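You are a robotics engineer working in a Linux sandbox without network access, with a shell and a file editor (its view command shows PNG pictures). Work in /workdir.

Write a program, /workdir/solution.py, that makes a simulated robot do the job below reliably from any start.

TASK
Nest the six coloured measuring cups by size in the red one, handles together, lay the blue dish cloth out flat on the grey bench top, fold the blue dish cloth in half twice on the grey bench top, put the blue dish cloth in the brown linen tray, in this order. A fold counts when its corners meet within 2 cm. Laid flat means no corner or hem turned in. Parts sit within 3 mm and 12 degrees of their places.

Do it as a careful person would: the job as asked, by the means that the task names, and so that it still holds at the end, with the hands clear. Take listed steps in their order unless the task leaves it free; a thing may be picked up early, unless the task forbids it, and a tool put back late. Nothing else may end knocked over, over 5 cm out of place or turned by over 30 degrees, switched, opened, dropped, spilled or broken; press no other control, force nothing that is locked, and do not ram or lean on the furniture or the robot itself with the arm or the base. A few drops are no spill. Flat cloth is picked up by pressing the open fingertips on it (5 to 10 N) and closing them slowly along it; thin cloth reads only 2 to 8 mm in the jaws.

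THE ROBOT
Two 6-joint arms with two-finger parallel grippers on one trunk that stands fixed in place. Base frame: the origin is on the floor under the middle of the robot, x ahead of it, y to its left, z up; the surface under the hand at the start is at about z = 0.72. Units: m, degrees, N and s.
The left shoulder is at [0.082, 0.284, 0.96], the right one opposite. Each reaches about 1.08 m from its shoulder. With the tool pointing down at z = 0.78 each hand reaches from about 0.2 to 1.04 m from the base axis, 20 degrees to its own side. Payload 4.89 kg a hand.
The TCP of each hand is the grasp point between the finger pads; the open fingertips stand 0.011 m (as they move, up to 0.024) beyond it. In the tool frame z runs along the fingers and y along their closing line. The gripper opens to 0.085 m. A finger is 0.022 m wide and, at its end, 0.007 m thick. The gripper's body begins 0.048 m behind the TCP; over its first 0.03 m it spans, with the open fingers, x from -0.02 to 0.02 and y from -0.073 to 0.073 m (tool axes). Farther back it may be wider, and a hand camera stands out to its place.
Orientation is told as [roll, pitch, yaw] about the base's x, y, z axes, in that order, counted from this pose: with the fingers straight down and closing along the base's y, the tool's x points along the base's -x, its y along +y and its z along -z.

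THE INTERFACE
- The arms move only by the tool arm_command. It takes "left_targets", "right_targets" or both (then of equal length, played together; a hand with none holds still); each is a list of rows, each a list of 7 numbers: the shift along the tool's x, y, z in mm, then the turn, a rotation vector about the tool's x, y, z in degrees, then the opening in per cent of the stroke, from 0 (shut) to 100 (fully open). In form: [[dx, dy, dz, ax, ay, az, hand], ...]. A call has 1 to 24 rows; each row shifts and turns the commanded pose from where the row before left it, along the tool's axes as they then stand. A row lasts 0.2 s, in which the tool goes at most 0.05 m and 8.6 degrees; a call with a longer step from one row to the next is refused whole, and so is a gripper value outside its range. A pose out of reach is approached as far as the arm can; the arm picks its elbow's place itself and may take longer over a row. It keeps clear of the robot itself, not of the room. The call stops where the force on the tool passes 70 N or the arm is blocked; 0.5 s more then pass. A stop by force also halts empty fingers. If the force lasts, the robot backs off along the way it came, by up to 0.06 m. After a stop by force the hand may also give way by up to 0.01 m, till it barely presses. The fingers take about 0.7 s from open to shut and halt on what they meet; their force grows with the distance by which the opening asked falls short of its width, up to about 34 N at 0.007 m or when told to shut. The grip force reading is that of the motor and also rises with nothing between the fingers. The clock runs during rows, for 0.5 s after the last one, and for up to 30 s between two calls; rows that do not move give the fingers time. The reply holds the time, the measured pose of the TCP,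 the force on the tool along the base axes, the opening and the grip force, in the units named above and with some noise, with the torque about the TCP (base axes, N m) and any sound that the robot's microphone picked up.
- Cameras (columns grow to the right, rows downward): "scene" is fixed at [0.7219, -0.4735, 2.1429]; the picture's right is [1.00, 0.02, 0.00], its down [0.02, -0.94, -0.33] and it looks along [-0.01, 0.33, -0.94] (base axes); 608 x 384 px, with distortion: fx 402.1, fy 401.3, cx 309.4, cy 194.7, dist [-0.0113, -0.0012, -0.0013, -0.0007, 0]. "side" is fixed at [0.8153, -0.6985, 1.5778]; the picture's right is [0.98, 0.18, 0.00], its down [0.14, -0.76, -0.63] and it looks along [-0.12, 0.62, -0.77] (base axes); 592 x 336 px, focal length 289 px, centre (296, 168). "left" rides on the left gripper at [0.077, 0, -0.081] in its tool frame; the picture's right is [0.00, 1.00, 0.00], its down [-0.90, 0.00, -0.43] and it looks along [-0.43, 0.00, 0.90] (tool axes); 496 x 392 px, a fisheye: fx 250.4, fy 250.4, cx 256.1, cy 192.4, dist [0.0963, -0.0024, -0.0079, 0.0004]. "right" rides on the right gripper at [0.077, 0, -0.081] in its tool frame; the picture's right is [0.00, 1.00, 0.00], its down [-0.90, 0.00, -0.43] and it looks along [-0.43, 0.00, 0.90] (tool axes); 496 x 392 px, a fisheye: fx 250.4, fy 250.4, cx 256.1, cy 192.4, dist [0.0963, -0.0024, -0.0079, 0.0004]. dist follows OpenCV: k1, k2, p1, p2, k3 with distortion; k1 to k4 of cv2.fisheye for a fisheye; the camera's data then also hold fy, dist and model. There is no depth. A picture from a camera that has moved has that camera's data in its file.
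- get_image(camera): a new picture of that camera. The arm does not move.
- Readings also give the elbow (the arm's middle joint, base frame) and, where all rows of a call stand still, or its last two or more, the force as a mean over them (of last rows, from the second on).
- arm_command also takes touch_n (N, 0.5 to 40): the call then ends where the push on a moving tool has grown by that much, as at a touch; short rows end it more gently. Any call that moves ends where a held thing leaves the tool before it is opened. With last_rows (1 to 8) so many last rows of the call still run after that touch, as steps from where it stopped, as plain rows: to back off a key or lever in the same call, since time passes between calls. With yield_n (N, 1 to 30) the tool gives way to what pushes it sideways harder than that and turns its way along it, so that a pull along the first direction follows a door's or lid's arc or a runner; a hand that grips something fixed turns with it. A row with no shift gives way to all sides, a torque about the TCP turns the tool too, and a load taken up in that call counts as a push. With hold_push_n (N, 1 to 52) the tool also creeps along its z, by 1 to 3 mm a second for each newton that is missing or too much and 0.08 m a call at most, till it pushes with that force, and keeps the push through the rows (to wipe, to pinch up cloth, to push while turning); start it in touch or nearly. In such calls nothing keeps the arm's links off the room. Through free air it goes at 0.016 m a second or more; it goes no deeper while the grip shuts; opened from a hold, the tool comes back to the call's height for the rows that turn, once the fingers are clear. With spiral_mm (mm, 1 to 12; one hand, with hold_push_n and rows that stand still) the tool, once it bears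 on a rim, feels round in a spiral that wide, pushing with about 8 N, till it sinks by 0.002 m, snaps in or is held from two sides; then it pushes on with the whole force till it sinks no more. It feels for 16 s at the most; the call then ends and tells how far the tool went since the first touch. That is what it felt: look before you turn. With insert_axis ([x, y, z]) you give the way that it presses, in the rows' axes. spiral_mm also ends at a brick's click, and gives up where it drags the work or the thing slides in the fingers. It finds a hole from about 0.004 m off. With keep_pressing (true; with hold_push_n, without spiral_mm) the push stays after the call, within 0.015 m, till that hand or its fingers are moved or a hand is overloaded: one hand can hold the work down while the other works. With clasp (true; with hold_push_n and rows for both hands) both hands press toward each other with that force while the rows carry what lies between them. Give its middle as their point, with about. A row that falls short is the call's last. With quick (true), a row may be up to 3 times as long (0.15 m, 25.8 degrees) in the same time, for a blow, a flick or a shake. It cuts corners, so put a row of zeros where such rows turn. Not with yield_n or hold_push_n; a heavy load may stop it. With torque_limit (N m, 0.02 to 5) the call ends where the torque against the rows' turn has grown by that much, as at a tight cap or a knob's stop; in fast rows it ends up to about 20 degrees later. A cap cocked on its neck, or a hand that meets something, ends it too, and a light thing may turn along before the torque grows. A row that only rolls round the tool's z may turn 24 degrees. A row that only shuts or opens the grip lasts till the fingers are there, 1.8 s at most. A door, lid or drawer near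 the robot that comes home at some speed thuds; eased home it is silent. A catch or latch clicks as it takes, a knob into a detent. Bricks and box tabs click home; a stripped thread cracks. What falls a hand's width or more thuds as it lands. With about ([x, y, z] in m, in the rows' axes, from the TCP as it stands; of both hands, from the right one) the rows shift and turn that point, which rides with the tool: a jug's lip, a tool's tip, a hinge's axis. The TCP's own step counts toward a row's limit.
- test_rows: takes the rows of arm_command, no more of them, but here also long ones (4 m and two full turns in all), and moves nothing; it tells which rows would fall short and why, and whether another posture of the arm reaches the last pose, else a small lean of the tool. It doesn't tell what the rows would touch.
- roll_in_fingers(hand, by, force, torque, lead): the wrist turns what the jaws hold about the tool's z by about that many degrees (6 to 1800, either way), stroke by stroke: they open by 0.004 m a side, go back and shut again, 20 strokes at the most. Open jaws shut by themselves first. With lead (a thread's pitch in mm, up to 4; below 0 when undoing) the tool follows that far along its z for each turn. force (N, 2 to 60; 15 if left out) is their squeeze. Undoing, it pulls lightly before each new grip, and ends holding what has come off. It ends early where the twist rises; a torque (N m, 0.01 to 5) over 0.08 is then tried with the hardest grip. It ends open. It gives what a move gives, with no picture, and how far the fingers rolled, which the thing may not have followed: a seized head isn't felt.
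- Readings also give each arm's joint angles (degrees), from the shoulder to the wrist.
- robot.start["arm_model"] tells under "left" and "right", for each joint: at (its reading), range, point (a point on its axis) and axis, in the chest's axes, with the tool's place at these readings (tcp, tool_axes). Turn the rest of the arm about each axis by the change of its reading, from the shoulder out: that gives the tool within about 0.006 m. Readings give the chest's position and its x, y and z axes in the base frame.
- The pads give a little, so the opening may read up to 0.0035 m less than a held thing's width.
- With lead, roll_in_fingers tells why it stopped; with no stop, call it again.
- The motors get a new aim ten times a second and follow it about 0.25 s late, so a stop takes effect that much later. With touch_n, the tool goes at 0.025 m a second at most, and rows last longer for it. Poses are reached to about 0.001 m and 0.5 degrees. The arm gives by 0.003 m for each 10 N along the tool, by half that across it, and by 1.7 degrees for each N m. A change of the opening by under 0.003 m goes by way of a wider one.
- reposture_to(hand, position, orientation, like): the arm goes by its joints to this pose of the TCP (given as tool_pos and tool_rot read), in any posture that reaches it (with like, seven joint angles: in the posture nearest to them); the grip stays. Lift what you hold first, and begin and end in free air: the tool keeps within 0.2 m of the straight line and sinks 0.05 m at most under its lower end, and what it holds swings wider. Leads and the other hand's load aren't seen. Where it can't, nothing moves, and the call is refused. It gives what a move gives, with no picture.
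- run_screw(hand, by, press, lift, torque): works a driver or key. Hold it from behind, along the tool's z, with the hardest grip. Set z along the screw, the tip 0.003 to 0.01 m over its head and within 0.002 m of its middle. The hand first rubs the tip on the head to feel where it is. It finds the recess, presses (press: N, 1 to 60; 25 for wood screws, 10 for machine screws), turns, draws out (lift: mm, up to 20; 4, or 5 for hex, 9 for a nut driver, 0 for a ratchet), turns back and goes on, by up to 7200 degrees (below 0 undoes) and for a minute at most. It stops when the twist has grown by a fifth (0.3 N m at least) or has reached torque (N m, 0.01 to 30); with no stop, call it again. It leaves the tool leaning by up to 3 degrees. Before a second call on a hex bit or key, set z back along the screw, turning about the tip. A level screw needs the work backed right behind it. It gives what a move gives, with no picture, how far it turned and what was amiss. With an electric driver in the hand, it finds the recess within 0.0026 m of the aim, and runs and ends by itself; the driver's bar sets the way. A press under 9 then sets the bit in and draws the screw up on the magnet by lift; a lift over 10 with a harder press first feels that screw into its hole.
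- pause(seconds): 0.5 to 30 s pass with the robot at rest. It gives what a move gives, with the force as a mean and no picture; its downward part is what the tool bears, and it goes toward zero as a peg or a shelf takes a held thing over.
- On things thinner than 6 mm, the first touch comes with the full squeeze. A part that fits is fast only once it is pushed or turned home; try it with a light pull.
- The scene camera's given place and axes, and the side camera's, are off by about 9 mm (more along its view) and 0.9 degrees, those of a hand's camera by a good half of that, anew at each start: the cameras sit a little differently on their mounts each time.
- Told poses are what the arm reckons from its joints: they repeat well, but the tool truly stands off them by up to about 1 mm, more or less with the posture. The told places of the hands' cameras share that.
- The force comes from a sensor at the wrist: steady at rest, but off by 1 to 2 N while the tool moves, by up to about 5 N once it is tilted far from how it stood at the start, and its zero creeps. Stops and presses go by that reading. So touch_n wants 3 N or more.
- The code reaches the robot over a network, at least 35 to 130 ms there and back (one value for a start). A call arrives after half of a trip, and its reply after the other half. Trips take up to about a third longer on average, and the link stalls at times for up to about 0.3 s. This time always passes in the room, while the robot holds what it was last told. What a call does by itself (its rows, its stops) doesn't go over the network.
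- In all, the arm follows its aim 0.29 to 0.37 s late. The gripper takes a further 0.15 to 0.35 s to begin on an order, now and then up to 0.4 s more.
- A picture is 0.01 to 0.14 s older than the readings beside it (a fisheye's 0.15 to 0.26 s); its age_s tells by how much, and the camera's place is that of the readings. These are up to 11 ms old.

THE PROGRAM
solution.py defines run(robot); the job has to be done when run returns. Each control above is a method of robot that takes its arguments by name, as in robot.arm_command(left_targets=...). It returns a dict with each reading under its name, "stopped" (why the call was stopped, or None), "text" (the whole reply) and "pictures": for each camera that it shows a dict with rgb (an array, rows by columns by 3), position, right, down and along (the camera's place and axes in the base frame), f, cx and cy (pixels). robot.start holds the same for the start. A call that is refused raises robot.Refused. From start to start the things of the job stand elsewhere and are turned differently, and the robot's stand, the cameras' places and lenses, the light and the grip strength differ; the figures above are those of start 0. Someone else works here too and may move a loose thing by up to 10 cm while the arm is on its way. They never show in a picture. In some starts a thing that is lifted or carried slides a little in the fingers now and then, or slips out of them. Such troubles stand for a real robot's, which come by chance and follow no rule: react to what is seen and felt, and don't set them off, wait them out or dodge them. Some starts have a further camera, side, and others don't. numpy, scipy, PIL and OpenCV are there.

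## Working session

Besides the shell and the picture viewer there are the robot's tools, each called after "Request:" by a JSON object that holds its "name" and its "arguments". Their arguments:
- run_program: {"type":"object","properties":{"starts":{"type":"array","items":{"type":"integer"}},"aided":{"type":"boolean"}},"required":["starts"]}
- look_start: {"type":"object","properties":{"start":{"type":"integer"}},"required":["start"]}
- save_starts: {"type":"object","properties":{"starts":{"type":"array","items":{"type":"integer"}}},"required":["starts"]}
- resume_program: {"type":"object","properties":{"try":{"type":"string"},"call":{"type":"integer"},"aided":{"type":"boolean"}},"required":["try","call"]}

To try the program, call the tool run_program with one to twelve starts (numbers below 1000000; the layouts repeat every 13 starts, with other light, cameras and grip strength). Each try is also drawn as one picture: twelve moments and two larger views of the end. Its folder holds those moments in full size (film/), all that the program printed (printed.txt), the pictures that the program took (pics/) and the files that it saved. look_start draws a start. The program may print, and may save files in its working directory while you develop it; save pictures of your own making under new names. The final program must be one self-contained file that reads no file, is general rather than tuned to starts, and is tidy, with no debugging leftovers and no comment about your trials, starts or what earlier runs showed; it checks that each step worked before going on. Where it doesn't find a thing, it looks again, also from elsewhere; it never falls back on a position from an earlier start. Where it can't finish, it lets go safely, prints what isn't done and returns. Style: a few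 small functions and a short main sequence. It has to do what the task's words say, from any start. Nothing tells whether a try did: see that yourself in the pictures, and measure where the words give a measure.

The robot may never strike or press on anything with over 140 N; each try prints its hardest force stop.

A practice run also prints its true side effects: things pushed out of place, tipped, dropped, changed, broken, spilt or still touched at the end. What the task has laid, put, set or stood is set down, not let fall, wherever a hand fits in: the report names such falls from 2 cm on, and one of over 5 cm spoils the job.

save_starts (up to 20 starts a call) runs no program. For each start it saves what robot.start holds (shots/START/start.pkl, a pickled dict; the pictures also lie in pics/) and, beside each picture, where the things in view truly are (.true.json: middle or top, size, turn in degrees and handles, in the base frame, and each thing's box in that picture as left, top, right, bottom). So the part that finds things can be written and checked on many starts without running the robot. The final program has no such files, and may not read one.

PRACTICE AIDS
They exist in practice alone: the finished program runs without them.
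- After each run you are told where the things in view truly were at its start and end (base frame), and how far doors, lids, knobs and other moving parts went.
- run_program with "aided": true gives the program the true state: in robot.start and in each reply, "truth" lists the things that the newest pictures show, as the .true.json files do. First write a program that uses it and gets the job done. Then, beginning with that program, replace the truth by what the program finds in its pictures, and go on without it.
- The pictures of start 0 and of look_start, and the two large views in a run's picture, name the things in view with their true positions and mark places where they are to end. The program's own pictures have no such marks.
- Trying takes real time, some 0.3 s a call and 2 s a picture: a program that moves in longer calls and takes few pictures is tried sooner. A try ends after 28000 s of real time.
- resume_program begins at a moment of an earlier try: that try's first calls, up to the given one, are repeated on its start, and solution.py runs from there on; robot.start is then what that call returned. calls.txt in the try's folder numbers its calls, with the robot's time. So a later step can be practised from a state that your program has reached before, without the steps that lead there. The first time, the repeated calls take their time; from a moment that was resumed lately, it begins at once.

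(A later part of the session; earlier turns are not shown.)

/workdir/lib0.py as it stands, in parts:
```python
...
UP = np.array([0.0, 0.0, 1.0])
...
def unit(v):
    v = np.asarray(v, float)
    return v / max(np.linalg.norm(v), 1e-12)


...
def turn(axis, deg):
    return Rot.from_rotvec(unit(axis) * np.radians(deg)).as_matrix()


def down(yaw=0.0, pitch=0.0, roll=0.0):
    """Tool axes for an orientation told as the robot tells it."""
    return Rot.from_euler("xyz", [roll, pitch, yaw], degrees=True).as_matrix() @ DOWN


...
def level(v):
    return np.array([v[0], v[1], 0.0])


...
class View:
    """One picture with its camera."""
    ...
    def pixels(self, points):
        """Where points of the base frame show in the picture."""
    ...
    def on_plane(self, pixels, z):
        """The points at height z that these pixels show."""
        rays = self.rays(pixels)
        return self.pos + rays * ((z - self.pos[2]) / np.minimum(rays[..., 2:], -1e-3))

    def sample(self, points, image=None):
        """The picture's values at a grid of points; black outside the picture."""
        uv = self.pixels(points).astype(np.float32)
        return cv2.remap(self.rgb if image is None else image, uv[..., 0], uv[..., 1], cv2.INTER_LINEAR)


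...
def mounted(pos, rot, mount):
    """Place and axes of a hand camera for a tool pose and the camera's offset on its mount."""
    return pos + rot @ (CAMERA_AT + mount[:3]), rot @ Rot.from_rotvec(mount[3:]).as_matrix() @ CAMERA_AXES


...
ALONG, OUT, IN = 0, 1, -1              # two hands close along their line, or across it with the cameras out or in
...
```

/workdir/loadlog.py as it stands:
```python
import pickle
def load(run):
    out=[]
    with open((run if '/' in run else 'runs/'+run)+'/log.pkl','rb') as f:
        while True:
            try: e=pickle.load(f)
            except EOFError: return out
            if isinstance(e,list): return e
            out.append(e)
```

```bash
cd /workdir; cat src/dbg.py; cat src/expA.py; cat st.sh; cat src/cup_see.py
```

```text
import pickle, time
LOG = []
def say(*a):
    with open('out.txt', 'a') as f:
        print(*[np.round(x, 4).tolist() if isinstance(x, (np.ndarray, float)) else x for x in a], file=f)
def cloth(arms):
    for th in getattr(arms, 'shot', arms.now).get('truth', []):
        if th['name'] == 'blue dish cloth':
            return th
def thing(arms, name):
    for th in getattr(arms, 'shot', {}).get('truth', []) + arms.robot.start.get('truth', []):
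        if th['name'] == name:
            return th
def keep(entry):
    LOG.append(entry)
    with open('log.pkl', 'ab') as f:
        pickle.dump(entry, f)
def snap(arms, cam, tag):
    if cam not in HANDS and cam not in arms.robot.start['pictures']: return
    arms.picture(cam)
    keep((tag, cam, {**arms.now, **arms.shot}))
    c = cloth(arms)
    say('pic', len(LOG) - 1, tag, cam, arms.now['time_s'], c and (c['own_corners'], c['lies_open'], c['top_z']))
    return c
_move = Arms.move
def _checked(self, paths, *a, **k):
    s = _move(self, paths, *a, **k)
    for h, path in paths.items():
        goal = [p for p, _, _ in path if p is not None]
        if 'touch_n' not in k and (s or (goal and 'hold_push_n' not in k and np.linalg.norm(goal[-1] - self.pos(h)) > 0.012)):
            say('!!SHORT', h, self.now['time_s'], np.array(goal[-1] if goal else [0]), self.pos(h), s, self.width(h), self.force(h))
    return s
Arms.move = _checked
NPIC = [0]
def sides(c):
    oc = np.array(c['own_corners'])
    return (np.linalg.norm(oc - np.roll(oc, 1, 0), axis=1) * 1000).round().astype(int).tolist()
def gaps(c):
    c = np.array(c['own_corners']); return sorted(int(round(1000 * np.linalg.norm(c[i] - c[j]))) for i, j in itertools.combinations(range(4), 2))
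def shown(top, corners, plan, tag, points=()):
    rig = RIG[0]; im = RIG[1].sample(top.points)[:, :, ::-1].astype(np.float32)
    im = np.clip(im * min(2.2, 225 / np.percentile(im, 98)), 0, 255).astype(np.uint8)
    px = lambda q: tuple(int(round(a)) for a in ((q - top.origin)[1::-1] / CELL))
    for k in corners:
        cv2.putText(im, '%d' % (k.fit * 100), px(k.pos), 0, 0.38, (0, 0, 0), 1)
    c = cloth(rig)
    for k in (c['own_corners'] if c else []): cv2.circle(im, px(np.array(k)), 2, (0, 0, 255), -1)
    for h, g in (plan.grips if plan else {}).items():
        s = start_of(g); cv2.line(im, px(s - g.inward * g.gap / 2), px(s + g.inward * g.gap / 2), (0, 255, 255) if h == 'left' else (0, 128, 255), 2)
    for p in points: cv2.circle(im, px(p), 2, (0, 255, 0), -1)
    cv2.imwrite('top_%02d_%s.png' % (NPIC[0], tag), im[20:-20, 20:-20])
    say('SEE', NPIC[0], '#%d' % (len(LOG) - 1), tag, 't', rig.now['time_s'], 'area %.3f' % (top.area / SIDE ** 2), [int(k.fit * 100) for k in corners],
        c and ('open', c['lies_open'], sides(c) if tag in ('p', 'open') else gaps(c), c['top_z']),
        plan and 'plan facing %d yaw %d span %.3f/%.3f away %d' % (plan.facing, plan.yaw, plan.span, plan.hold.length, plan.away))
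    NPIC[0] += 1
RIG = []
_view = Rig.view
def _logged(self, hand):
    v = _view(self, hand)
    RIG[:] = [self, v]
    keep(('view', hand, {**self.now, **self.shot, 'mount': self.mount[hand]}))
    return v
Rig.view = _logged
def told(rig, bench):
    b, tr, bo = (thing(rig, n) for n in ('grey bench top', 'linen tray', 'drying board'))
    say('BENCH', bench.edge, bench.lane, bench.tray.middle, bench.tray.yaw, bench.board,
        b and tr and bo and ('err', round(bench.edge - b['top'][0] + 0.345, 3), (bench.tray.middle - tr['top']).round(3).tolist(), round(bench.board[1] - bo['centre'][1] + 0.125, 3)))
def fresh(robot):
    """For resumed tries."""
    robot.start = {**robot.start, **robot.pause(seconds=0.5)}
    rig = Rig.__new__(Rig); Arms.__init__(rig, robot)
    rig.mount = {h: (np.zeros(6), 9) for h in HANDS}
    rig.move({h: [(PARK[h], down(), STROKE)] + STILL * 2 for h in HANDS})
    for h in HANDS: rig.view(h)
    robot.start['pictures'] = {}
    return rig
def fake_nest(rig, bench):
    bench.nest = [Cup('red', bench.board + [0.03, 0.047, 0.088], turn(UP, 90))]
def true_bench(rig):
    b = Bench.__new__(Bench); top, tr, bo = (thing(rig, n) for n in ('grey bench top', 'linen tray', 'drying board'))
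    b.edge = top['top'][0] - 0.345; b.tray = Tray(np.array(tr['top']), wrap(4 * tr['yaw']) / 4)
    b.board = np.array([bo['centre'][0], bo['centre'][1] - 0.125, 0.72]); fake_nest(rig, b)
    return b
REC = {}

def boxed(top, box, tag, points=()):
    shown(top, [], None, tag, points); c = cloth(RIG[0])
    say('BOX', tag, box.middle[:2].round(3), 'yaw %.1f depth %.3f width %.3f filled %.2f' % box[1:], c and c['own_corners'])

ORDER = [0, 1, 2, 3]
def true_corners():
    for e in LOG[::-1]:
        for t in e[2].get('truth', []):
            if t['name'] == 'blue dish cloth': return np.array(t['own_corners']), t
def set_order(ring):
    if not LOG or true_corners() is None: return
    oc, c = true_corners(); near, far = np.argsort(oc[:, 0]).reshape(2, 2)
    near = near[np.argsort(oc[near, 1])]; far = far[np.argsort(oc[far, 1])]
    ORDER[:] = [near[1], far[1], far[0], near[0]]
    say('FLAT', sides(c), c['top_z'], 'err', np.round([(k.pos - oc[np.linalg.norm(oc - k.pos, axis=1).argmin()])[:2] * 1000 for k in ring]).astype(int).tolist())
def phase(rig, tag, yaw=0.0, cam=None):
    """Layers L1..L4 along the heading yaw (u), across it (v), and up."""
    if cam: rig.picture(cam); keep((tag, cam, {**rig.now, **rig.shot}))
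    if true_corners() is None: return
    oc, c = true_corners(); oc = oc[ORDER]; w = [round(rig.width(h) * 1000, 1) for h in HANDS]
    if tag[-1] == '1':
        r = (np.array([oc[0] - oc[1], oc[3] - oc[2]]) @ turn(UP, yaw) * 1000).round().astype(int); worst = np.linalg.norm(r, axis=1).max()
    else:
        r = ((oc - level(oc.mean(0)) - 0.72 * UP) @ turn(UP, yaw) * 1000).round().astype(int); worst = gaps(c)[-1]
    say('PH #%d' % (len(LOG) - 1), '%-6s' % tag, ' '.join('%4d %4d %3d |' % tuple(v) for v in r), '%d' % worst, w, c['top_z'], rig.now['time_s'])

def seen(spots, tag):
    if true_corners() is None: return
    oc = true_corners()[0]; out = []
    for k in spots:
        if k is None: out.append('None'); continue
        d = (k.pos - oc)[:, :2]; near = d[np.linalg.norm(d, axis=1) < max(0.025, np.linalg.norm(d, axis=1).min() + 1e-6)]
        out.append('%s yaw %.1f fit %.2f err %s' % (k.pos[:2].round(3), wrap(4 * bearing(k.hems[0])) / 4, k.fit, (near * 1000).round().astype(int).tolist()))
    say('CN #%d' % (len(LOG) - 1), tag, *out)

def tabs(rig, tag, hands=HANDS):
    """Corners near the hands: how far behind the lower fingertip, and how far off its pad."""
    rig.picture(hands[-1]); keep((tag, hands[-1], {**rig.now, **rig.shot}))
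    if true_corners() is None: return
    oc = true_corners()[0][ORDER]; out = []
    for i, c in enumerate(oc):
        h = min(hands, key=lambda h: np.linalg.norm(rig.pos(h) - c)); r = rig.rot(h); n = r[:, 1] * np.sign(r[2, 1]); g = rig.width(h)
        d = c - (rig.pos(h) + tip_reach(min(g, STROKE)) * r[:, 2] - g / 2 * n)
        if np.linalg.norm(d) < 0.06: out.append('L%d s %3d off %3d side %3d z %3d |' % (i + 1, *np.round([-d @ r[:, 2] * 1000, d @ n * 1000, abs(d @ r[:, 0]) * 1000, c[2] * 1000 - 720])))
    say('TAB #%d' % (len(LOG) - 1), '%-5s' % tag, *out, [round(rig.width(h) * 1000, 1) for h in hands])


def hook(name, before=None, after=None, owner=None):
    G = hook.__globals__; f = getattr(owner, name) if owner else G[name]
    def g(*a, **k):
        if before: before(*a, **k)
        r = f(*a, **k)
        if after: after(r, *a, **k)
        return r
    setattr(owner, name, g) if owner else G.__setitem__(name, g)
ST = dict(top=None, corners=[], fold='1')
T = lambda rig: rig.now['time_s']
hook('nest_cups', lambda rig, bench: told(rig, bench), lambda r, rig, bench: say('NESTED', T(rig)))
hook('seated', None, lambda r, s, name: say('seated', name, r, T(s.rig)), Nester)
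hook('stand_up', lambda s, cup: say('stand', cup.name, T(s.rig)), None, Nester)
hook('release', lambda s: say('TRY', s.held and s.held.name, s.rig.width('left'), T(s.rig)), None, Nester)
hook('see_cloth', None, lambda r, *a: ST.update(top=r))
hook('corner_holds', lambda corners: ST.update(corners=corners))
hook('choose_plan', None, lambda r, *a: shown(ST['top'], ST['corners'], r, 'p'))
hook('pinch', None, lambda r, rig, shifts: say('pinch', r, [rig.width(h) for h in shifts], T(rig)))
hook('pull_taut', None, lambda r, rig, span, *a: say('taut', span, r, rig.now['stopped']))
hook('fetch', lambda rig, *a: say('FETCH', T(rig)))
hook('haul', lambda rig, *a: say('HAUL', holding(rig), T(rig)))
def _surveyed(r, rig, bench, box):
    ring, faults = r; tc = true_corners()
    say('CLOSE #%d' % (len(LOG) - 4), T(rig), ''.join('-bw'[0 if k.kind is None else k.kind + 1] for k in ring),
        ','.join('%s%d' % ('t' if abs(wrap(4 * (bearing(f.inward) - box.yaw))) > 90 else 'c', f.depth * 1000) for f in faults) or 'ok',
        '|', tc and (sides(tc[1]), tc[1]['top_z'], [int(1000 * np.linalg.norm((tc[0] - k.pos)[:, :2], axis=1).min()) for k in ring]))
hook('survey', lambda *a: shown(ST['top'], [], None, 'open'), _surveyed)
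hook('stroke_out', lambda rig, bench, f: say('stroke', f.pos[:2].round(3), round(bearing(f.inward)), f.depth, T(rig)))
hook('turn_over', lambda *a: ST.update(fold=None), lambda r, rig, *a: say('FLIPPED', T(rig)))
hook('fold_twice', lambda rig, bench, ring: set_order(ring))
hook('fold', lambda rig, bench, near, *a: ST.update(fold=str(3 - len(near))))
hook('see_corner', None, lambda r, *a: seen([r], 'corner'))
def _bitten(r, rig, *a):
    say('TAB', ST['fold'], r, [round(rig.width(h) * 1000, 2) for h in HANDS], T(rig))
hook('bite', None, _bitten)
hook('take_end', None, lambda r, rig, *a: ST['fold'] and phase(rig, 'bit' + ST['fold'], 0, 'right'))
hook('slip_out', lambda rig, back: ST['fold'] and phase(rig, 'laid' + ST['fold'], (bearing(back) + 180) * (ST['fold'] == 'T'), 'right'))
hook('take_folded', lambda *a: ST.update(fold='T'), lambda r, rig, *a: phase(rig, 'taken', 0, 'right'))
_folded_box = folded_box
def folded_box(rig, bench, aim, width, near=0.0):
    try: return _folded_box(rig, bench, aim, width, near)
    finally:
        boxed(ST['top'], outline_box(ST['top'], near), 'box'); phase(rig, 'tray' if ST['fold'] == 'T' else 'fold' + ST['fold'], near + 180 * (ST['fold'] == 'T'))
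        if ST['fold'] in 'T2' and true_corners():
            k = true_corners()[0].mean(0); out = unit(level(k - outline_box(ST['top'], near).middle))
            rig.look('right', k - 0.02 * out, 0.2); rig.look('right', k + [0.0, 0.11 * np.sign(out[1]), 0], 0.17); say('STACK #%d' % (len(LOG) - 2), ST['fold'], near)
        if ST['fold'] == 'T': say('INTRAY', ((outline_box(ST['top'], near).middle - bench.tray.middle) @ turn(UP, near))[:2].round(3))
class Spoilt(Stuck):
    def __init__(self, why): super().__init__(why); say('SPOILT', why, RIG and T(RIG[0]))
def _side(r, rig, square):
    tc = true_corners()
    if tc: say('SIDE', r[:2].round(3), 'box %d' % (1000 * (r - square.middle + square.depth / 2 * heading(square.yaw)) @ heading(square.yaw)), 'true', np.sort((np.array(tc[1]['corners']) - r) @ heading(square.yaw))[:2].round(3))
hook('near_side', None, _side)
def _before_bite(rig, hem, *a):
    if ST['fold'] == 'T':
        phase(rig, 'slid', 0, 'right'); tc = true_corners()
        if tc: c = np.array(tc[1]['corners']); say('DROOP', ((c[np.argsort(c[:, 0])[:2]] - hem)[:, [0, 2]] * 1000).round().tolist())
hook('bite', _before_bite)

_see = see_cloth
def see_cloth(rig, bench, aim):
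    if rig.now['time_s'] > 1100: raise Stuck('time')
    return _see(rig, bench, aim)
_run = run
def run(robot):
    try: _run(robot)
    except Exception:
        import traceback; say('CRASH', traceback.format_exc()); print('CRASH')
#!/bin/bash
# st.sh rundirs: compact story of a try
for d in "$@"; do echo "== $d"; awk '/^NESTED/{on=1} on' $d/out.txt | grep -v '^ \|^pinch\|^taut\|^HAUL\|^TAB\|^CN\|^Type\|^$' | python -c "
import sys,re
out=[]
for l in sys.stdin:
    l=l.rstrip(); w=l.split()
    if w[0]=='SEE':
        if w[3]=='box': continue
        m=re.search(r'facing (-?\d)',l)
        out.append('%s%s:%d%s'%(w[3][0],w[1],float(w[7])*100,{'0':'C','1':'H'}.get(m[1],'') if m else ''))
    elif w[0]=='CLOSE': out.append('[%s t%d %s %s]'%(w[1],float(w[2]),w[3],w[4]))
    elif w[0]=='stroke': out.append('s')
    elif w[0]=='nostroke': out.append('NOs')
    elif w[0]=='FLIPPED': out.append('FLIP')
    elif w[0]=='PH':
        if w[2] in('fold1','fold2','tray'): out.append('%s%s=%s'%(w[2],w[1],l.split('|')[-1].split()[0]))
    elif w[0]=='BOX': continue
    elif w[0]=='FLAT': out.append('\n  FLAT'+l[4:l.index('err')])
    elif w[0]=='!!SHORT': out.append('!!(%s %s)'%(w[1],w[2]))
    else: out.append(l[:70]+'\n ')
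print(' '.join(out))
"; done


Kind = namedtuple("Kind", "radius hue spread vivid pale")   # least saturation: as a rule, and under glare
CUPS = {"red": Kind(0.043, 4, 15, 0.42, 0.22), "orange": Kind(0.039, 31, 15, 0.68, 0.48),
        "yellow": Kind(0.035, 59, 14, 0.58, 0.26), "green": Kind(0.031, 110, 34, 0.3, 0.15),
        "blue": Kind(0.027, 220, 28, 0.3, 0.18), "purple": Kind(0.023, 284, 36, 0.19, 0.11)}
CUP_HEIGHT, WALL, TAPER, NEST_STEP = 0.056, 0.003, 0.004, 0.004
HANDLE = np.array([0.098, 0.009, 0.003])               # reach from the cup's axis, half width, thickness
Cup = namedtuple("Cup", "name rim axes nested fit", defaults=(False, 0))   # axes: x along the handle, z out of the mouth
ROUND = np.stack([heading(a) for a in np.arange(3.75, 360, 7.5)])


def ramp(x, width):
    return np.clip(x / width + 0.5, 0, 1)


class Colours:
    """Hue, saturation and light of a picture, with its colour cast taken out."""

    def __init__(self, view):
        self.view = view
        self.rgb = cv2.GaussianBlur(view.rgb.astype(np.float32), (0, 0), 0.7) + 6
        self.light = np.log(self.rgb).mean(axis=2)
        tint = np.log(self.rgb) - self.light[..., None]
        pale = (np.abs(tint).max(axis=2) < 0.2) & (self.light > np.median(self.light) - 0.5)
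        red, green, blue = np.moveaxis(tint - (np.median(tint[pale], axis=0) if pale.any() else 0), 2, 0)
        chroma = red - (green + blue) / 2 + 0.866j * (green - blue)
        self.hue, self.vivid = np.angle(chroma, deg=True), np.abs(chroma)
        self.black = ramp(np.percentile(self.light, 80) - 0.6 - self.light, 0.2) * ramp(0.25 - self.vivid, 0.1)
        self.like = functools.cache(self.like)

    def like(self, hue, spread, vivid):
        return ramp(spread - np.abs(wrap(self.hue - hue)), spread / 2) * ramp(self.vivid - vivid, vivid / 2)

    def own(self, kind):
        return self.like(kind.hue, kind.spread, kind.vivid)

    def tinge(self, kind):
        return self.like(kind.hue, kind.spread, kind.pale)


def cup_parts(cup):
    """Points that span the cup's body, and its handle."""
    ring = ROUND[::2] * CUPS[cup.name].radius
    foot = ring if cup.nested else ring - TAPER * ROUND[::2] - CUP_HEIGHT * UP
    tab = np.array([[x, y, z] for x in (ring[0, 0], HANDLE[0]) for y in (-HANDLE[1], HANDLE[1]) for z in (0, -HANDLE[2])])
    return [cup.rim + part @ cup.axes.T for part in (np.vstack([ring, foot]), tab)]


def silhouette(view, cup, shrink=1):
    """A picture with 1 on the cup's body and 2 on its handle."""
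    canvas = np.zeros(np.array(view.rgb.shape[:2]) // shrink, np.uint8)
    for label, part in enumerate(cup_parts(cup), 1):
        cv2.fillConvexPoly(canvas, cv2.convexHull((view.pixels(part) * 8 / shrink).astype(np.int32)), label, shift=3)
    return canvas


def cup_outline(cup, eye):
    """The cup's edges as seen from the eye, in its own frame: points, ways along and into it, and which are the mouth's."""
    radius = CUPS[cup.name].radius
    eye = (eye - cup.rim) @ cup.axes
    cone = radius + TAPER * eye[2] / CUP_HEIGHT
    front, tangent = ROUND @ eye > cone, np.cross(UP, ROUND)
    rim = (~front if eye[2] > 0 else front) & ((ROUND[:, 0] < 0) | (np.abs(ROUND[:, 1]) * radius > HANDLE[1] + 0.002))
    foot = (front if eye[2] > -CUP_HEIGHT else ~front) & (not cup.nested)
    edges = [(radius * way, along, -way, 0) for way, along in zip(ROUND[rim], tangent[rim])]
    edges += [((radius - TAPER) * way - CUP_HEIGHT * UP, along, -way * (eye[2] < -CUP_HEIGHT) + UP * (way @ eye > cone), 0)
              for way, along in zip(ROUND[foot], tangent[foot])]
    if eye[2] > 0:
        edges += [((radius - WALL) * way, along, way, 1) for way, along in zip(ROUND, tangent)]
    for side in (1, -1):
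        if np.hypot(*eye[:2]) > 1.1 * abs(cone) and not cup.nested:
            way = heading(bearing(eye) + side * np.degrees(np.arccos(cone / np.hypot(*eye[:2]))))
            slant = TAPER * way + CUP_HEIGHT * UP
            edges += [(radius * way - t * slant, unit(slant), -way, 0) for t in np.linspace(0.15, 0.85, 5)]
        low = HANDLE[2] * ((side * eye[1] > HANDLE[1]) == (eye[2] > 0))
        edges += [([x, side * HANDLE[1], -low], [1, 0, 0], [0, -side, 0], 0)
                  for x in np.linspace(radius + 0.008, HANDLE[0] - 0.004, 7)]
        low = HANDLE[2] * ((eye[0] > HANDLE[0]) == (eye[2] > 0))
        edges += [([HANDLE[0], side * y, -low], [0, 1, 0], [-1, 0, 0], 0) for y in (0.002, 0.005)]
    return [np.array(column, float) for column in zip(*edges)]


def moved(cup, x):
    return cup._replace(rim=cup.rim + x[:3], axes=Rot.from_rotvec(x[3:6]).as_matrix() @ cup.axes)


def find_edges(colours, kind, uv, normal, mouth, span):
    """How far along each normal the cup's edge shows, and how clear it is."""
    steps = np.arange(-span - 2, span + 2.1, 0.5)
    places = uv[:, None] + steps[:, None] * normal[:, None]
    line = np.stack([value_at(colours.rgb[..., c], places) for c in range(3)])
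    slopes = 4 * np.gradient(line, axis=2)[..., 4:-4] / (line[..., :-8] + line[..., 8:]).mean(axis=0)
    own, tinge = value_at(colours.own(kind), places), value_at(colours.tinge(kind), places)
    outer = np.linalg.norm(slopes, axis=0) * tinge[:, :-8] * (1 - own[:, 8:]) * (1.4 - tinge[:, 8:])
    inner = np.maximum(-slopes.mean(axis=0), 0) * 1.7 * np.maximum(tinge[:, :-8], tinge[:, 8:])
    steps, clear = steps[4:-4], np.where(mouth[:, None] > 0, inner, outer) * (1 - value_at(colours.black, places)[:, 8:])
    peak = steps[np.argmax(np.sqrt(clear) * np.exp(-0.5 * (steps / span) ** 2), axis=1)]
    near = np.abs(steps - peak[:, None]) <= 1.5
    plain = np.gradient(line, axis=2)[..., 4:-4]
    plain = np.where(mouth[:, None] > 0, -plain.mean(axis=0), np.linalg.norm(plain, axis=0) * (clear > 0.3 * clear.max(axis=1, keepdims=True, where=near, initial=0))) * near
    top = np.maximum(plain - 0.6 * plain.max(axis=1, keepdims=True), 1e-9 * near)
    return top @ steps / top.sum(axis=1), np.clip((clear * near).max(axis=1) / 0.06, 0, 1)


def lowest(cup):
    return min(part[:, 2].min() for part in cup_parts(cup._replace(nested=False)))


def refine_cup(colours, cup, spans=(8, 5, 3, 2), floor=None, upright=False, turning=True):
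    """The cup's pose fitted to the edges near it; fit is the share of its outline that the picture bears out."""
    view = colours.view
    blind = cv2.dilate((colours.black > 0.5).astype(np.float32), np.ones((3, 3)))
    blind[[0, 1, -2, -1]] = blind[:, [0, 1, -2, -1]] = 1
    for span in spans:
        points, along, inward, mouth = cup_outline(cup, view.pos)
        uv, normal = edge_normals(view, cup.rim + points @ cup.axes.T, along @ cup.axes.T, inward @ cup.axes.T)
        off, clear = find_edges(colours, CUPS[cup.name], uv, normal, mouth, span)
        shown = value_at(blind, uv + normal * 2) + value_at(blind, uv) < 0.5

        def misfit(x):
            trial = moved(cup, x)
            shift = np.sum((view.pixels(trial.rim + points @ trial.axes.T) - uv) * normal, axis=1)
            return (shift + x[6 + mouth.astype(int)] - off) * clear * shown

        expected, weights = np.zeros(8), np.array([30, 30, 30, 8, 8, 3 if turning else 1e4, 3, 3.0])
        if floor is not None:
            expected[2], weights[2] = floor + 0.006 - lowest(cup), 200
        if upright:
            expected[3:5], weights[3:5] = np.cross(cup.axes[:, 2], UP)[:2], 1e3
        x, left = solve(misfit, np.zeros(8), 0.25 * span, (expected, weights), rounds=3)
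        cup = moved(cup, x)
    return cup._replace(fit=np.sum(clear * shown * (np.abs(left) < 0.9)) / max(shown.sum(), 30))


@functools.cache
def cup_postures():
    """The ways in which a cup may rest, as groups of axes: upright, leaning a little or far, lying, upside down."""
    ways = range(0, 360, 45)
    groups = [[(0, 0)], [(20, way) for way in ways], [(40, way) for way in ways], [(86, 77)], [(86, -77)],
              [(86, way) for way in (130, 180, 230)], [(180, 0)]]
    return [[turn(UP, yaw) @ turn(heading(way + 90), tilt) for yaw in range(0, 360, 15 if len(leans) > 1 else 5)
             for tilt, way in leans] for leans in groups]


def cup_blobs(colours, name, floor):
    """Patches of a cup's colour that are about its size: each one's mask, thickest pixel and thickness."""
    view, kind = colours.view, CUPS[name]
    mask = cv2.morphologyEx((colours.own(kind) > 0.5).astype(np.uint8), cv2.MORPH_OPEN, np.ones((2, 2)))
    labels, _ = ndimage.label(cv2.dilate(mask, np.ones((3, 3))))
    for label in 1 + np.argsort(-np.bincount(labels[mask > 0])[1:])[:4]:
        blob = mask * (labels == label)
        near = view.on_plane(np.argwhere(blob).mean(axis=0)[::-1], floor + CUP_HEIGHT)
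        size = kind.radius * view.focal[0] / np.linalg.norm(near - view.pos)
        if blob.sum() > 0.8 * size ** 2:
            pad = int(size) + 1
            grown = ndimage.binary_fill_holes(ndimage.distance_transform_edt(np.pad(blob, pad) == 0) < size / 2)
            closed = ndimage.distance_transform_edt(grown)[pad:-pad, pad:-pad]
            if 0.6 < closed.max() / size - 0.5 < 1.6:
                yield closed > size / 2, np.argwhere(closed > 0.93 * closed.max()).mean(axis=0)[::-1], size


def find_cup(colours, name, floor, nested=False):
    """Searches the whole picture for a cup; gives the best fit, or None."""
    view, found = colours.view, []
    for blob, middle, size in cup_blobs(colours, name, floor):
        shrink = int(max(1, size // 10))
        rows, cols = np.array(blob.shape) // shrink * shrink
        seen, known, tinge = (a[:rows:shrink, :cols:shrink] for a in (blob, colours.black < 0.5, colours.tinge(CUPS[name])))

        def overlap(cup):
            parts = silhouette(view, cup, shrink)
            handle = tinge[(parts == 2) & known]
            return (np.count_nonzero(parts * seen) / np.count_nonzero((parts * known) | seen)
                    + 0.3 * (handle.sum() + 2) / (len(handle) + 5))

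        def placed(axes):
            inside = CUP_HEIGHT / 2 * (1 - 0.8 * axes[2, 2]) * axes[:, 2]
            return Cup(name, view.on_plane(middle, floor + 0.006 - lowest(Cup(name, inside, axes))) + inside, axes, nested)

        spans = np.maximum(size * np.array([0.3, 0.2, 0.15, 0.1, 0.05, 0]), 2).round()
        for k, group in enumerate(cup_postures()[:1 if nested else None]):
            cup = refine_cup(colours, max(map(placed, group), key=overlap), spans, floor, upright=k == 0)
            found.append((cup.fit + overlap(cup) + 0.1 * cup.axes[2, 2] + 0.06 * (k == 0), cup))
    return max(found, key=lambda entry: entry[0])[1] if found else None


def tilt_of(cup):
    return np.degrees(np.arccos(np.clip(cup.axes[2, 2], -1, 1)))
```

```bash
cd /workdir; cat zoom.py; cat closeups.py; cat src/cam.py; for d in runs/060_*; do echo $d; grep -h '^PH.*\(fold1\|fold2\|tray\|laid2\|laidT\)\|^STACK' $d/out.txt; done
```

```text
"""zoom.py OUT COLS SCALE run:idx[:x,y,reach] ... rectified pictures of logged views"""
import sys,pickle
from lib0 import *
from sheet import sheet
from loadlog import load
def logged(run,idx):
    tag,cam,r=load(run)[idx]
    v=View(r['pictures'][cam])
    if 'mount' in r:
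        ro=r[cam+'_tool_rot']; v.pos,v.axes=mounted(np.array(r[cam+'_tool_pos']),down(ro[2],ro[1],ro[0]),r['mount'][0])
    return v,r
if __name__=='__main__':
    ims=[];labs=[]
    for a in sys.argv[4:]:
        p=a.split(':'); v,r=logged(p[0],int(p[1]))
        c=[t for t in r.get('truth',[]) if t['name']=='blue dish cloth']
        x,y,R=map(float,p[2].split(',')) if len(p)>2 else (*c[0]['centre'][:2],0.21)
        g=np.stack(np.meshgrid(np.arange(x-R,x+R,R/210),np.arange(y-R,y+R,R/210),indexing='ij'),-1)
        im=v.sample(np.dstack([g,np.full(g.shape[:2],0.721)]))[:,:,::-1].copy()
        for k in (c[0]['own_corners'] if c else []): cv2.circle(im,(int((k[1]-y+R)*210/R),int((k[0]-x+R)*210/R)),3,(0,0,255),1)
        ims.append(im);labs.append(a)
    sheet(ims,sys.argv[1],int(sys.argv[2]),float(sys.argv[3]),labs)
"""closeups.py OUT run:first[,first..] : the four close looks that start at that log index, round the nearest true corner"""
import sys
from lib0 import *
from loadlog import load
from zoom import logged
rows=[]
for a in sys.argv[2:]:
    run,idx=a.split(':'); L=load('runs/'+run)
    for i0 in map(int,idx.split(',')):
        row=[]
        for i in range(i0,i0+4):
            tag,cam,r=L[i]; v=View(r['pictures'][cam]); ro=r[cam+'_tool_rot']; v.pos,v.axes=mounted(np.array(r[cam+'_tool_pos']),down(ro[2],ro[1],ro[0]),r['mount'][0])
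            c=next(t for e in L[i::-1] for t in e[2].get('truth',[]) if t['name']=='blue dish cloth'); oc=np.array(c['own_corners'])
            aim=v.pos+down(ro[2],ro[1],ro[0])@SIGHT*0.25
            k=oc[np.linalg.norm(oc-aim,axis=1).argmin()]; m=k+0.015*unit(level(oc.mean(0)-k))
            g=np.stack(np.mgrid[-115:115,-115:115],-1)*0.0005
            im=v.sample(np.concatenate([m[:2]+g,np.full((230,230,1),0.721)],-1))[:,:,::-1].astype(np.float32); im=np.clip(im*230/np.percentile(im,97),0,255).astype(np.uint8)
            cv2.circle(im,tuple(int(x) for x in (k-m)[1::-1]*2000+115),2,(0,0,255),-1); cv2.putText(im,'%s:%d z%d'%(run[-3:],i,(k[2]-0.72)*1000),(1,10),0,0.4,(0,0,0),1)
            row.append(np.pad(im,((0,1),(0,1),(0,0))))
        rows.append(np.pad(np.hstack(row),((0,0),(0,6),(0,0))))
while len(rows)%2: rows.append(rows[0]*0)
cv2.imwrite(sys.argv[1],np.vstack([np.hstack(rows[i:i+2]) for i in range(0,len(rows),2)]))


class View:
    """One picture with its camera."""

    def __init__(self, picture):
        self.rgb = np.asarray(picture["rgb"])
        self.pos = np.array(picture["position"], float)
        axes = np.array([picture["right"], picture["down"], picture["along"]], float).T
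        self.axes = Rot.from_matrix(axes).as_matrix()
        self.focal = np.array([picture["f"], picture.get("fy", picture["f"])], float)
        self.centre = np.array([picture["cx"], picture["cy"]], float)
        self.dist = np.array(picture.get("dist", np.zeros(5)), float)
        self.fisheye = picture.get("model") == "fisheye"

    def pixels(self, points):
        """Where points of the base frame show in the picture."""
        q = (np.asarray(points, float) - self.pos) @ self.axes
        k = self.dist
        if self.fisheye:
            r = np.maximum(np.hypot(q[..., 0], q[..., 1]), 1e-9)
            t = np.minimum(np.arctan2(r, q[..., 2]), 1.45)
            t2 = t * t
            flat = q[..., :2] * (t * (1 + t2 * (k[0] + t2 * (k[1] + t2 * (k[2] + t2 * k[3])))) / r)[..., None]
        else:
            x, y = (q[..., i] / np.maximum(q[..., 2], 1e-3) for i in (0, 1))
            r2 = np.minimum(x * x + y * y, 2.5)
            gain = 1 + r2 * (k[0] + r2 * (k[1] + r2 * k[4]))
            flat = np.stack([x * gain + 2 * k[2] * x * y + k[3] * (r2 + 2 * x * x),
                             y * gain + k[2] * (r2 + 2 * y * y) + 2 * k[3] * x * y], -1)
        return flat * self.focal + self.centre

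    def rays(self, pixels):
        """Directions in the base frame of these pixels."""
        pixels = np.asarray(pixels, float)
        matrix = np.array([[self.focal[0], 0, self.centre[0]], [0, self.focal[1], self.centre[1]], [0, 0, 1]])
        undo = cv2.fisheye.undistortPoints if self.fisheye else cv2.undistortPoints
        flat = undo(pixels.reshape(-1, 1, 2), matrix, self.dist).reshape(-1, 2)
        q = np.c_[flat, np.ones(len(flat))]
        q /= np.linalg.norm(q, axis=1, keepdims=True)
        return (q @ self.axes.T).reshape(*pixels.shape[:-1], 3)

    def on_plane(self, pixels, z):
        """The points at height z that these pixels show."""
        rays = self.rays(pixels)
        return self.pos + rays * ((z - self.pos[2]) / np.minimum(rays[..., 2:], -1e-3))

    def sample(self, points, image=None):
        """The picture's values at a grid of points; black outside the picture."""
        uv = self.pixels(points).astype(np.float32)
        return cv2.remap(self.rgb if image is None else image, uv[..., 0], uv[..., 1], cv2.INTER_LINEAR)
runs/060_start243
PH #89 fold1     2   -3   2 |   -8    0  20 | 21 [39.9, 40.8] 0.741 1027.3
PH #94 laid2     6   -6   4 |    9   -5   1 |   -8   -7  29 |   -6   18  27 | 38 [2.7, 2.7] 0.751 1072.0
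runs/060_start244
PH #45 fold1    -2    0   2 |    0    2   2 | 2 [40.9, 40.0] 0.73 398.1
PH #52 laid2     9    1   3 |    8   -2   1 |   -8   -1  29 |   -8    2  28 | 32 [2.8, 2.8] 0.751 460.4
PH #54 fold2     1    2   3 |    1   -1   1 |   -5   -2   7 |    1    1   6 | 9 [40.0, 40.0] 0.736 472.5
STACK #55 2 0.0
PH #60 laidT     3    2   7 |    1    0   6 |  -10   -5  11 |    6    2  11 | 18 [40.0, 3.7] 0.76 527.3
PH #61 tray      3    2   7 |    0    0   6 |   -9   -4  11 |    6    2  11 | 16 [40.0, 40.0] 0.745 535.6
STACK #62 T -70.2328
runs/060_start245
PH #95 fold1     0    3   2 |   -2    7  15 | 16 [39.6, 39.6] 0.736 1104.3
runs/060_start246
PH #64 fold1     0    2   5 |  -10   16   1 | 18 [39.9, 39.9] 0.738 490.2
PH #69 laid2    10   -4   6 |    8   -4   1 |   -5   -4  27 |  -12   12  17 | 30 [2.4, 2.8] 0.749 535.0
PH #71 fold2     6   -3   5 |    5   -3   1 |    0   -4  10 |  -11   11   8 | 22 [40.3, 39.5] 0.735 547.0
STACK #72 2 0.0
PH #77 laidT    11    0   9 |    9    1   6 |  -12  -12  10 |   -8   11  21 | 25 [40.3, 3.2] 0.762 602.9
PH #78 tray     10    0   9 |    9    0   6 |  -11  -11  11 |   -8   11  21 | 25 [40.3, 40.3] 0.748 611.7
STACK #79 T -33.6901
runs/060_start247
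PH #59 fold1     3    3   2 |   10    0   2 | 10 [40.3, 40.3] 0.737 548.8
PH #64 laid2     6   -8   3 |    4   -5   1 |   -5   12  32 |   -5    0  31 | 37 [2.8, 2.8] 0.759 592.5
PH #66 fold2    -3   -6   3 |   -5   -3   1 |    4    9   8 |    4   -1   3 | 17 [40.3, 40.3] 0.74 604.2
STACK #67 2 0.0
PH #72 laidT    -2   -9   8 |   -4   -8   6 |    0   19  15 |    5   -2   9 | 29 [40.3, 3.8] 0.761 658.0
PH #73 tray     -1  -10   8 |   -4   -8   6 |    0   19  15 |    5   -2   9 | 29 [40.3, 40.9] 0.748 666.0
STACK #74 T -75.4655
runs/060_start248
PH #57 fold1    12   -7  17 |    9    4   0 | 21 [39.8, 40.6] 0.738 558.9
PH #62 laid2     1   -6  18 |   10    8   1 |   -4    3  32 |   -7   -5  29 | 35 [2.7, 3.1] 0.757 603.5
PH #64 fold2    -3   -7  15 |    5    9   1 |    0    3  17 |   -1   -3  18 | 23 [40.6, 40.2] 0.741 615.5
STACK #65 2 0.0
PH #70 laidT     0   -9  10 |    2   10   6 |   -3    2  15 |    2   -3  15 | 20 [40.6, 4.7] 0.762 671.3
PH #71 tray      0   -9  10 |    2   11   6 |   -3    1  16 |    1   -2  16 | 20 [40.6, 41.0] 0.747 679.4
STACK #72 T -88.9584
runs/060_start249
PH #57 fold1     0    0   2 |   -1    0   2 | 2 [40.0, 40.0] 0.729 574.7
PH #62 laid2     6   -1   3 |    6   -3   1 |   -7    1  26 |   -5    2  26 | 28 [2.9, 2.3] 0.748 619.5
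PH #64 fold2     2   -1   3 |    2   -1   1 |   -6   -1  10 |    1    2  13 | 12 [40.3, 40.3] 0.737 631.5
STACK #65 2 0.0
PH #70 laidT     4   -2   8 |   11   -2   6 |  -11    0  15 |   -4    4  19 | 24 [40.3, 3.6] 0.764 686.4
PH #71 tray      5   -2   8 |   11   -2   6 |  -12    0  15 |   -4    4  20 | 25 [40.3, 40.3] 0.751 694.7
STACK #72 T -67.1094
runs/060_start250
PH #69 fold1    -5    4   1 |   -5   -3   1 | 6 [39.6, 39.9] 0.73 730.8
PH #74 laid2     8    1   5 |    4   -4   4 |   -8    0  29 |   -6    3  30 | 29 [2.3, 3.3] 0.75 775.4
PH #76 fold2     2    2   4 |   -1   -3   4 |   -3   -1   8 |    2    3   8 | 8 [40.3, 40.3] 0.738 787.4
STACK #77 2 0.0
PH #82 laidT     1    1   9 |    0   -3   9 |   -5   -1  13 |    3    2  14 | 9 [40.3, 4.3] 0.758 840.9
PH #83 tray      1    1   9 |    0   -3   9 |   -5   -1  13 |    3    2  14 | 9 [40.3, 39.9] 0.741 848.8
STACK #84 T -84.6442
runs/060_start251
PH #49 fold1     1   -1   1 |    3   -2   4 | 5 [40.0, 40.0] 0.729 354.2
PH #54 laid2     6   -2   2 |    8   -1   1 |   -8    4  35 |   -7    0  34 | 38 [2.7, 2.7] 0.756 398.4
PH #56 fold2    -2   -2   2 |    0   -1   1 |    1    3   5 |    3   -1   3 | 6 [40.8, 40.5] 0.737 410.4
STACK #57 2 0.0
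PH #62 laidT    -1   -1   7 |   -2   -2   6 |   -1    3  10 |    3    0   8 | 6 [40.8, 4.0] 0.762 470.4
PH #63 tray     -1   -1   7 |   -2   -2   6 |   -1    3  10 |    3    0   8 | 6 [40.8, 40.5] 0.741 478.6
STACK #64 T -101.31
runs/060_start252
PH #44 fold1    -1    5   1 |    9  -12   9 | 17 [40.0, 40.4] 0.742 373.0
PH #49 laid2    11   -3   3 |    6   -4   1 |  -13    8  19 |   -5    0  33 | 34 [2.8, 2.8] 0.757 418.1
PH #51 fold2     5   -4   3 |    0   -4   1 |  -12   10   6 |    7   -3   4 | 23 [39.6, 40.0] 0.734 430.2
STACK #52 2 0.0
PH #57 laidT     6   -4   7 |    1   -4   6 |  -13   14  11 |    6   -5   9 | 27 [39.6, 4.0] 0.772 485.7
PH #58 tray      6   -4   7 |    1   -4   6 |  -13   14  11 |    6   -5   9 | 27 [39.6, 40.0] 0.743 494.2
STACK #59 T -37.875
runs/060_start253
PH #45 fold1     1   -5   1 |    1    0   1 | 5 [40.0, 40.4] 0.73 397.7
PH #50 laid2     5   -2   2 |    9   -1   1 |   -8    2  30 |   -7    2  28 | 34 [2.4, 2.8] 0.75 442.6
PH #52 fold2     1   -2   2 |    4   -1   1 |   -5    1  10 |    1    2  10 | 13 [40.0, 40.0] 0.739 454.8
STACK #53 2 0.0
PH #58 laidT     5   -2   7 |    4   -3   6 |  -14    2  11 |    5    2  14 | 20 [40.0, 3.2] 0.761 508.5
PH #59 tray      5   -2   7 |    4   -2   6 |  -14    1  11 |    4    3  14 | 20 [40.0, 40.0] 0.753 516.9
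STACK #60 T -65.1363
runs/060_start254
PH #51 fold1    -1    1   1 |    3   -1   1 | 3 [40.0, 40.0] 0.729 380.6
PH #56 laid2     9   -1   2 |    8   -2   1 |  -10    2  25 |   -8    1  26 | 30 [2.4, 2.4] 0.748 425.1
PH #58 fold2     4    0   2 |    3   -1   1 |   -9    0   5 |    2    2   4 | 13 [40.0, 39.6] 0.736 437.0
STACK #59 2 0.0
PH #64 laidT     4    0   8 |    5    0   6 |  -12   -3  11 |    3    2   9 | 18 [40.0, 9.9] 0.759 498.5
PH #65 tray      4    0   8 |    5    0   6 |  -12   -3  11 |    3    2   9 | 18 [40.0, 40.7] 0.751 506.5
STACK #66 T -104.5889
```

```bash
cd /workdir; cat > stacks.py <<'E'
"""stacks.py OUT offset rundirs: the STACK looks, rectified round the true corners"""
import sys,re
from lib0 import *
from loadlog import load
def view_of(L,i):
    tag,cam,r=L[i]; v=View(r['pictures'][cam]); ro=r[cam+'_tool_rot']; v.pos,v.axes=mounted(np.array(r[cam+'_tool_pos']),down(ro[2],ro[1],ro[0]),r['mount'][0])
    c=next(t for e in L[i::-1] for t in e[2].get('truth',[]) if t['name']=='blue dish cloth')
    return v,np.array(c['own_corners']),c
if __name__=='__main__':
    ims=[]
    for run in sys.argv[3:]:
        L=load(run)
        for m in re.finditer(r'STACK #(\d+) (\w) (\S+)',open(run+'/out.txt').read()):
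            i=int(m[1])+int(sys.argv[2]); v,oc,c=view_of(L,i); k=oc.mean(0); ax=turn(UP,float(m[3]))
            g=np.stack(np.mgrid[-130:130,-130:130],-1)*0.0005
            z=0.724 if m[2]=='2' else 0.729
            mid=k+0.02*unit(level(np.array(c['centre'])-k)); mid[2]=z
            P=mid+np.concatenate([g,np.zeros((260,260,1))],-1)@ax.T
            im=v.sample(P)[:,:,::-1].astype(np.float32); im=np.clip(im*235/np.percentile(im,98),0,255).astype(np.uint8)
            for q in oc[np.argsort(oc[:,2])]:
                p=(v.on_plane(v.pixels(q[None]),z)[0]-mid)@ax
                cv2.circle(im,(int(p[1]*2000+130),int(p[0]*2000+130)),2,(0,0,255),-1)
            d=max(np.linalg.norm(a-b) for a in oc for b in oc)
            cv2.putText(im,'%s %s %d'%(run[-3:],m[2],d*1000),(1,12),0,0.45,(0,0,0),1)
            ims.append(np.pad(im,((0,2),(0,2),(0,0))))
    while len(ims)%6: ims.append(ims[0]*0)
    cv2.imwrite(sys.argv[1],np.vstack([np.hstack(ims[i:i+6]) for i in range(0,len(ims),6)]))
E
python stacks.py view/a.png 0 runs/060_*
```

```text
(no output)
```

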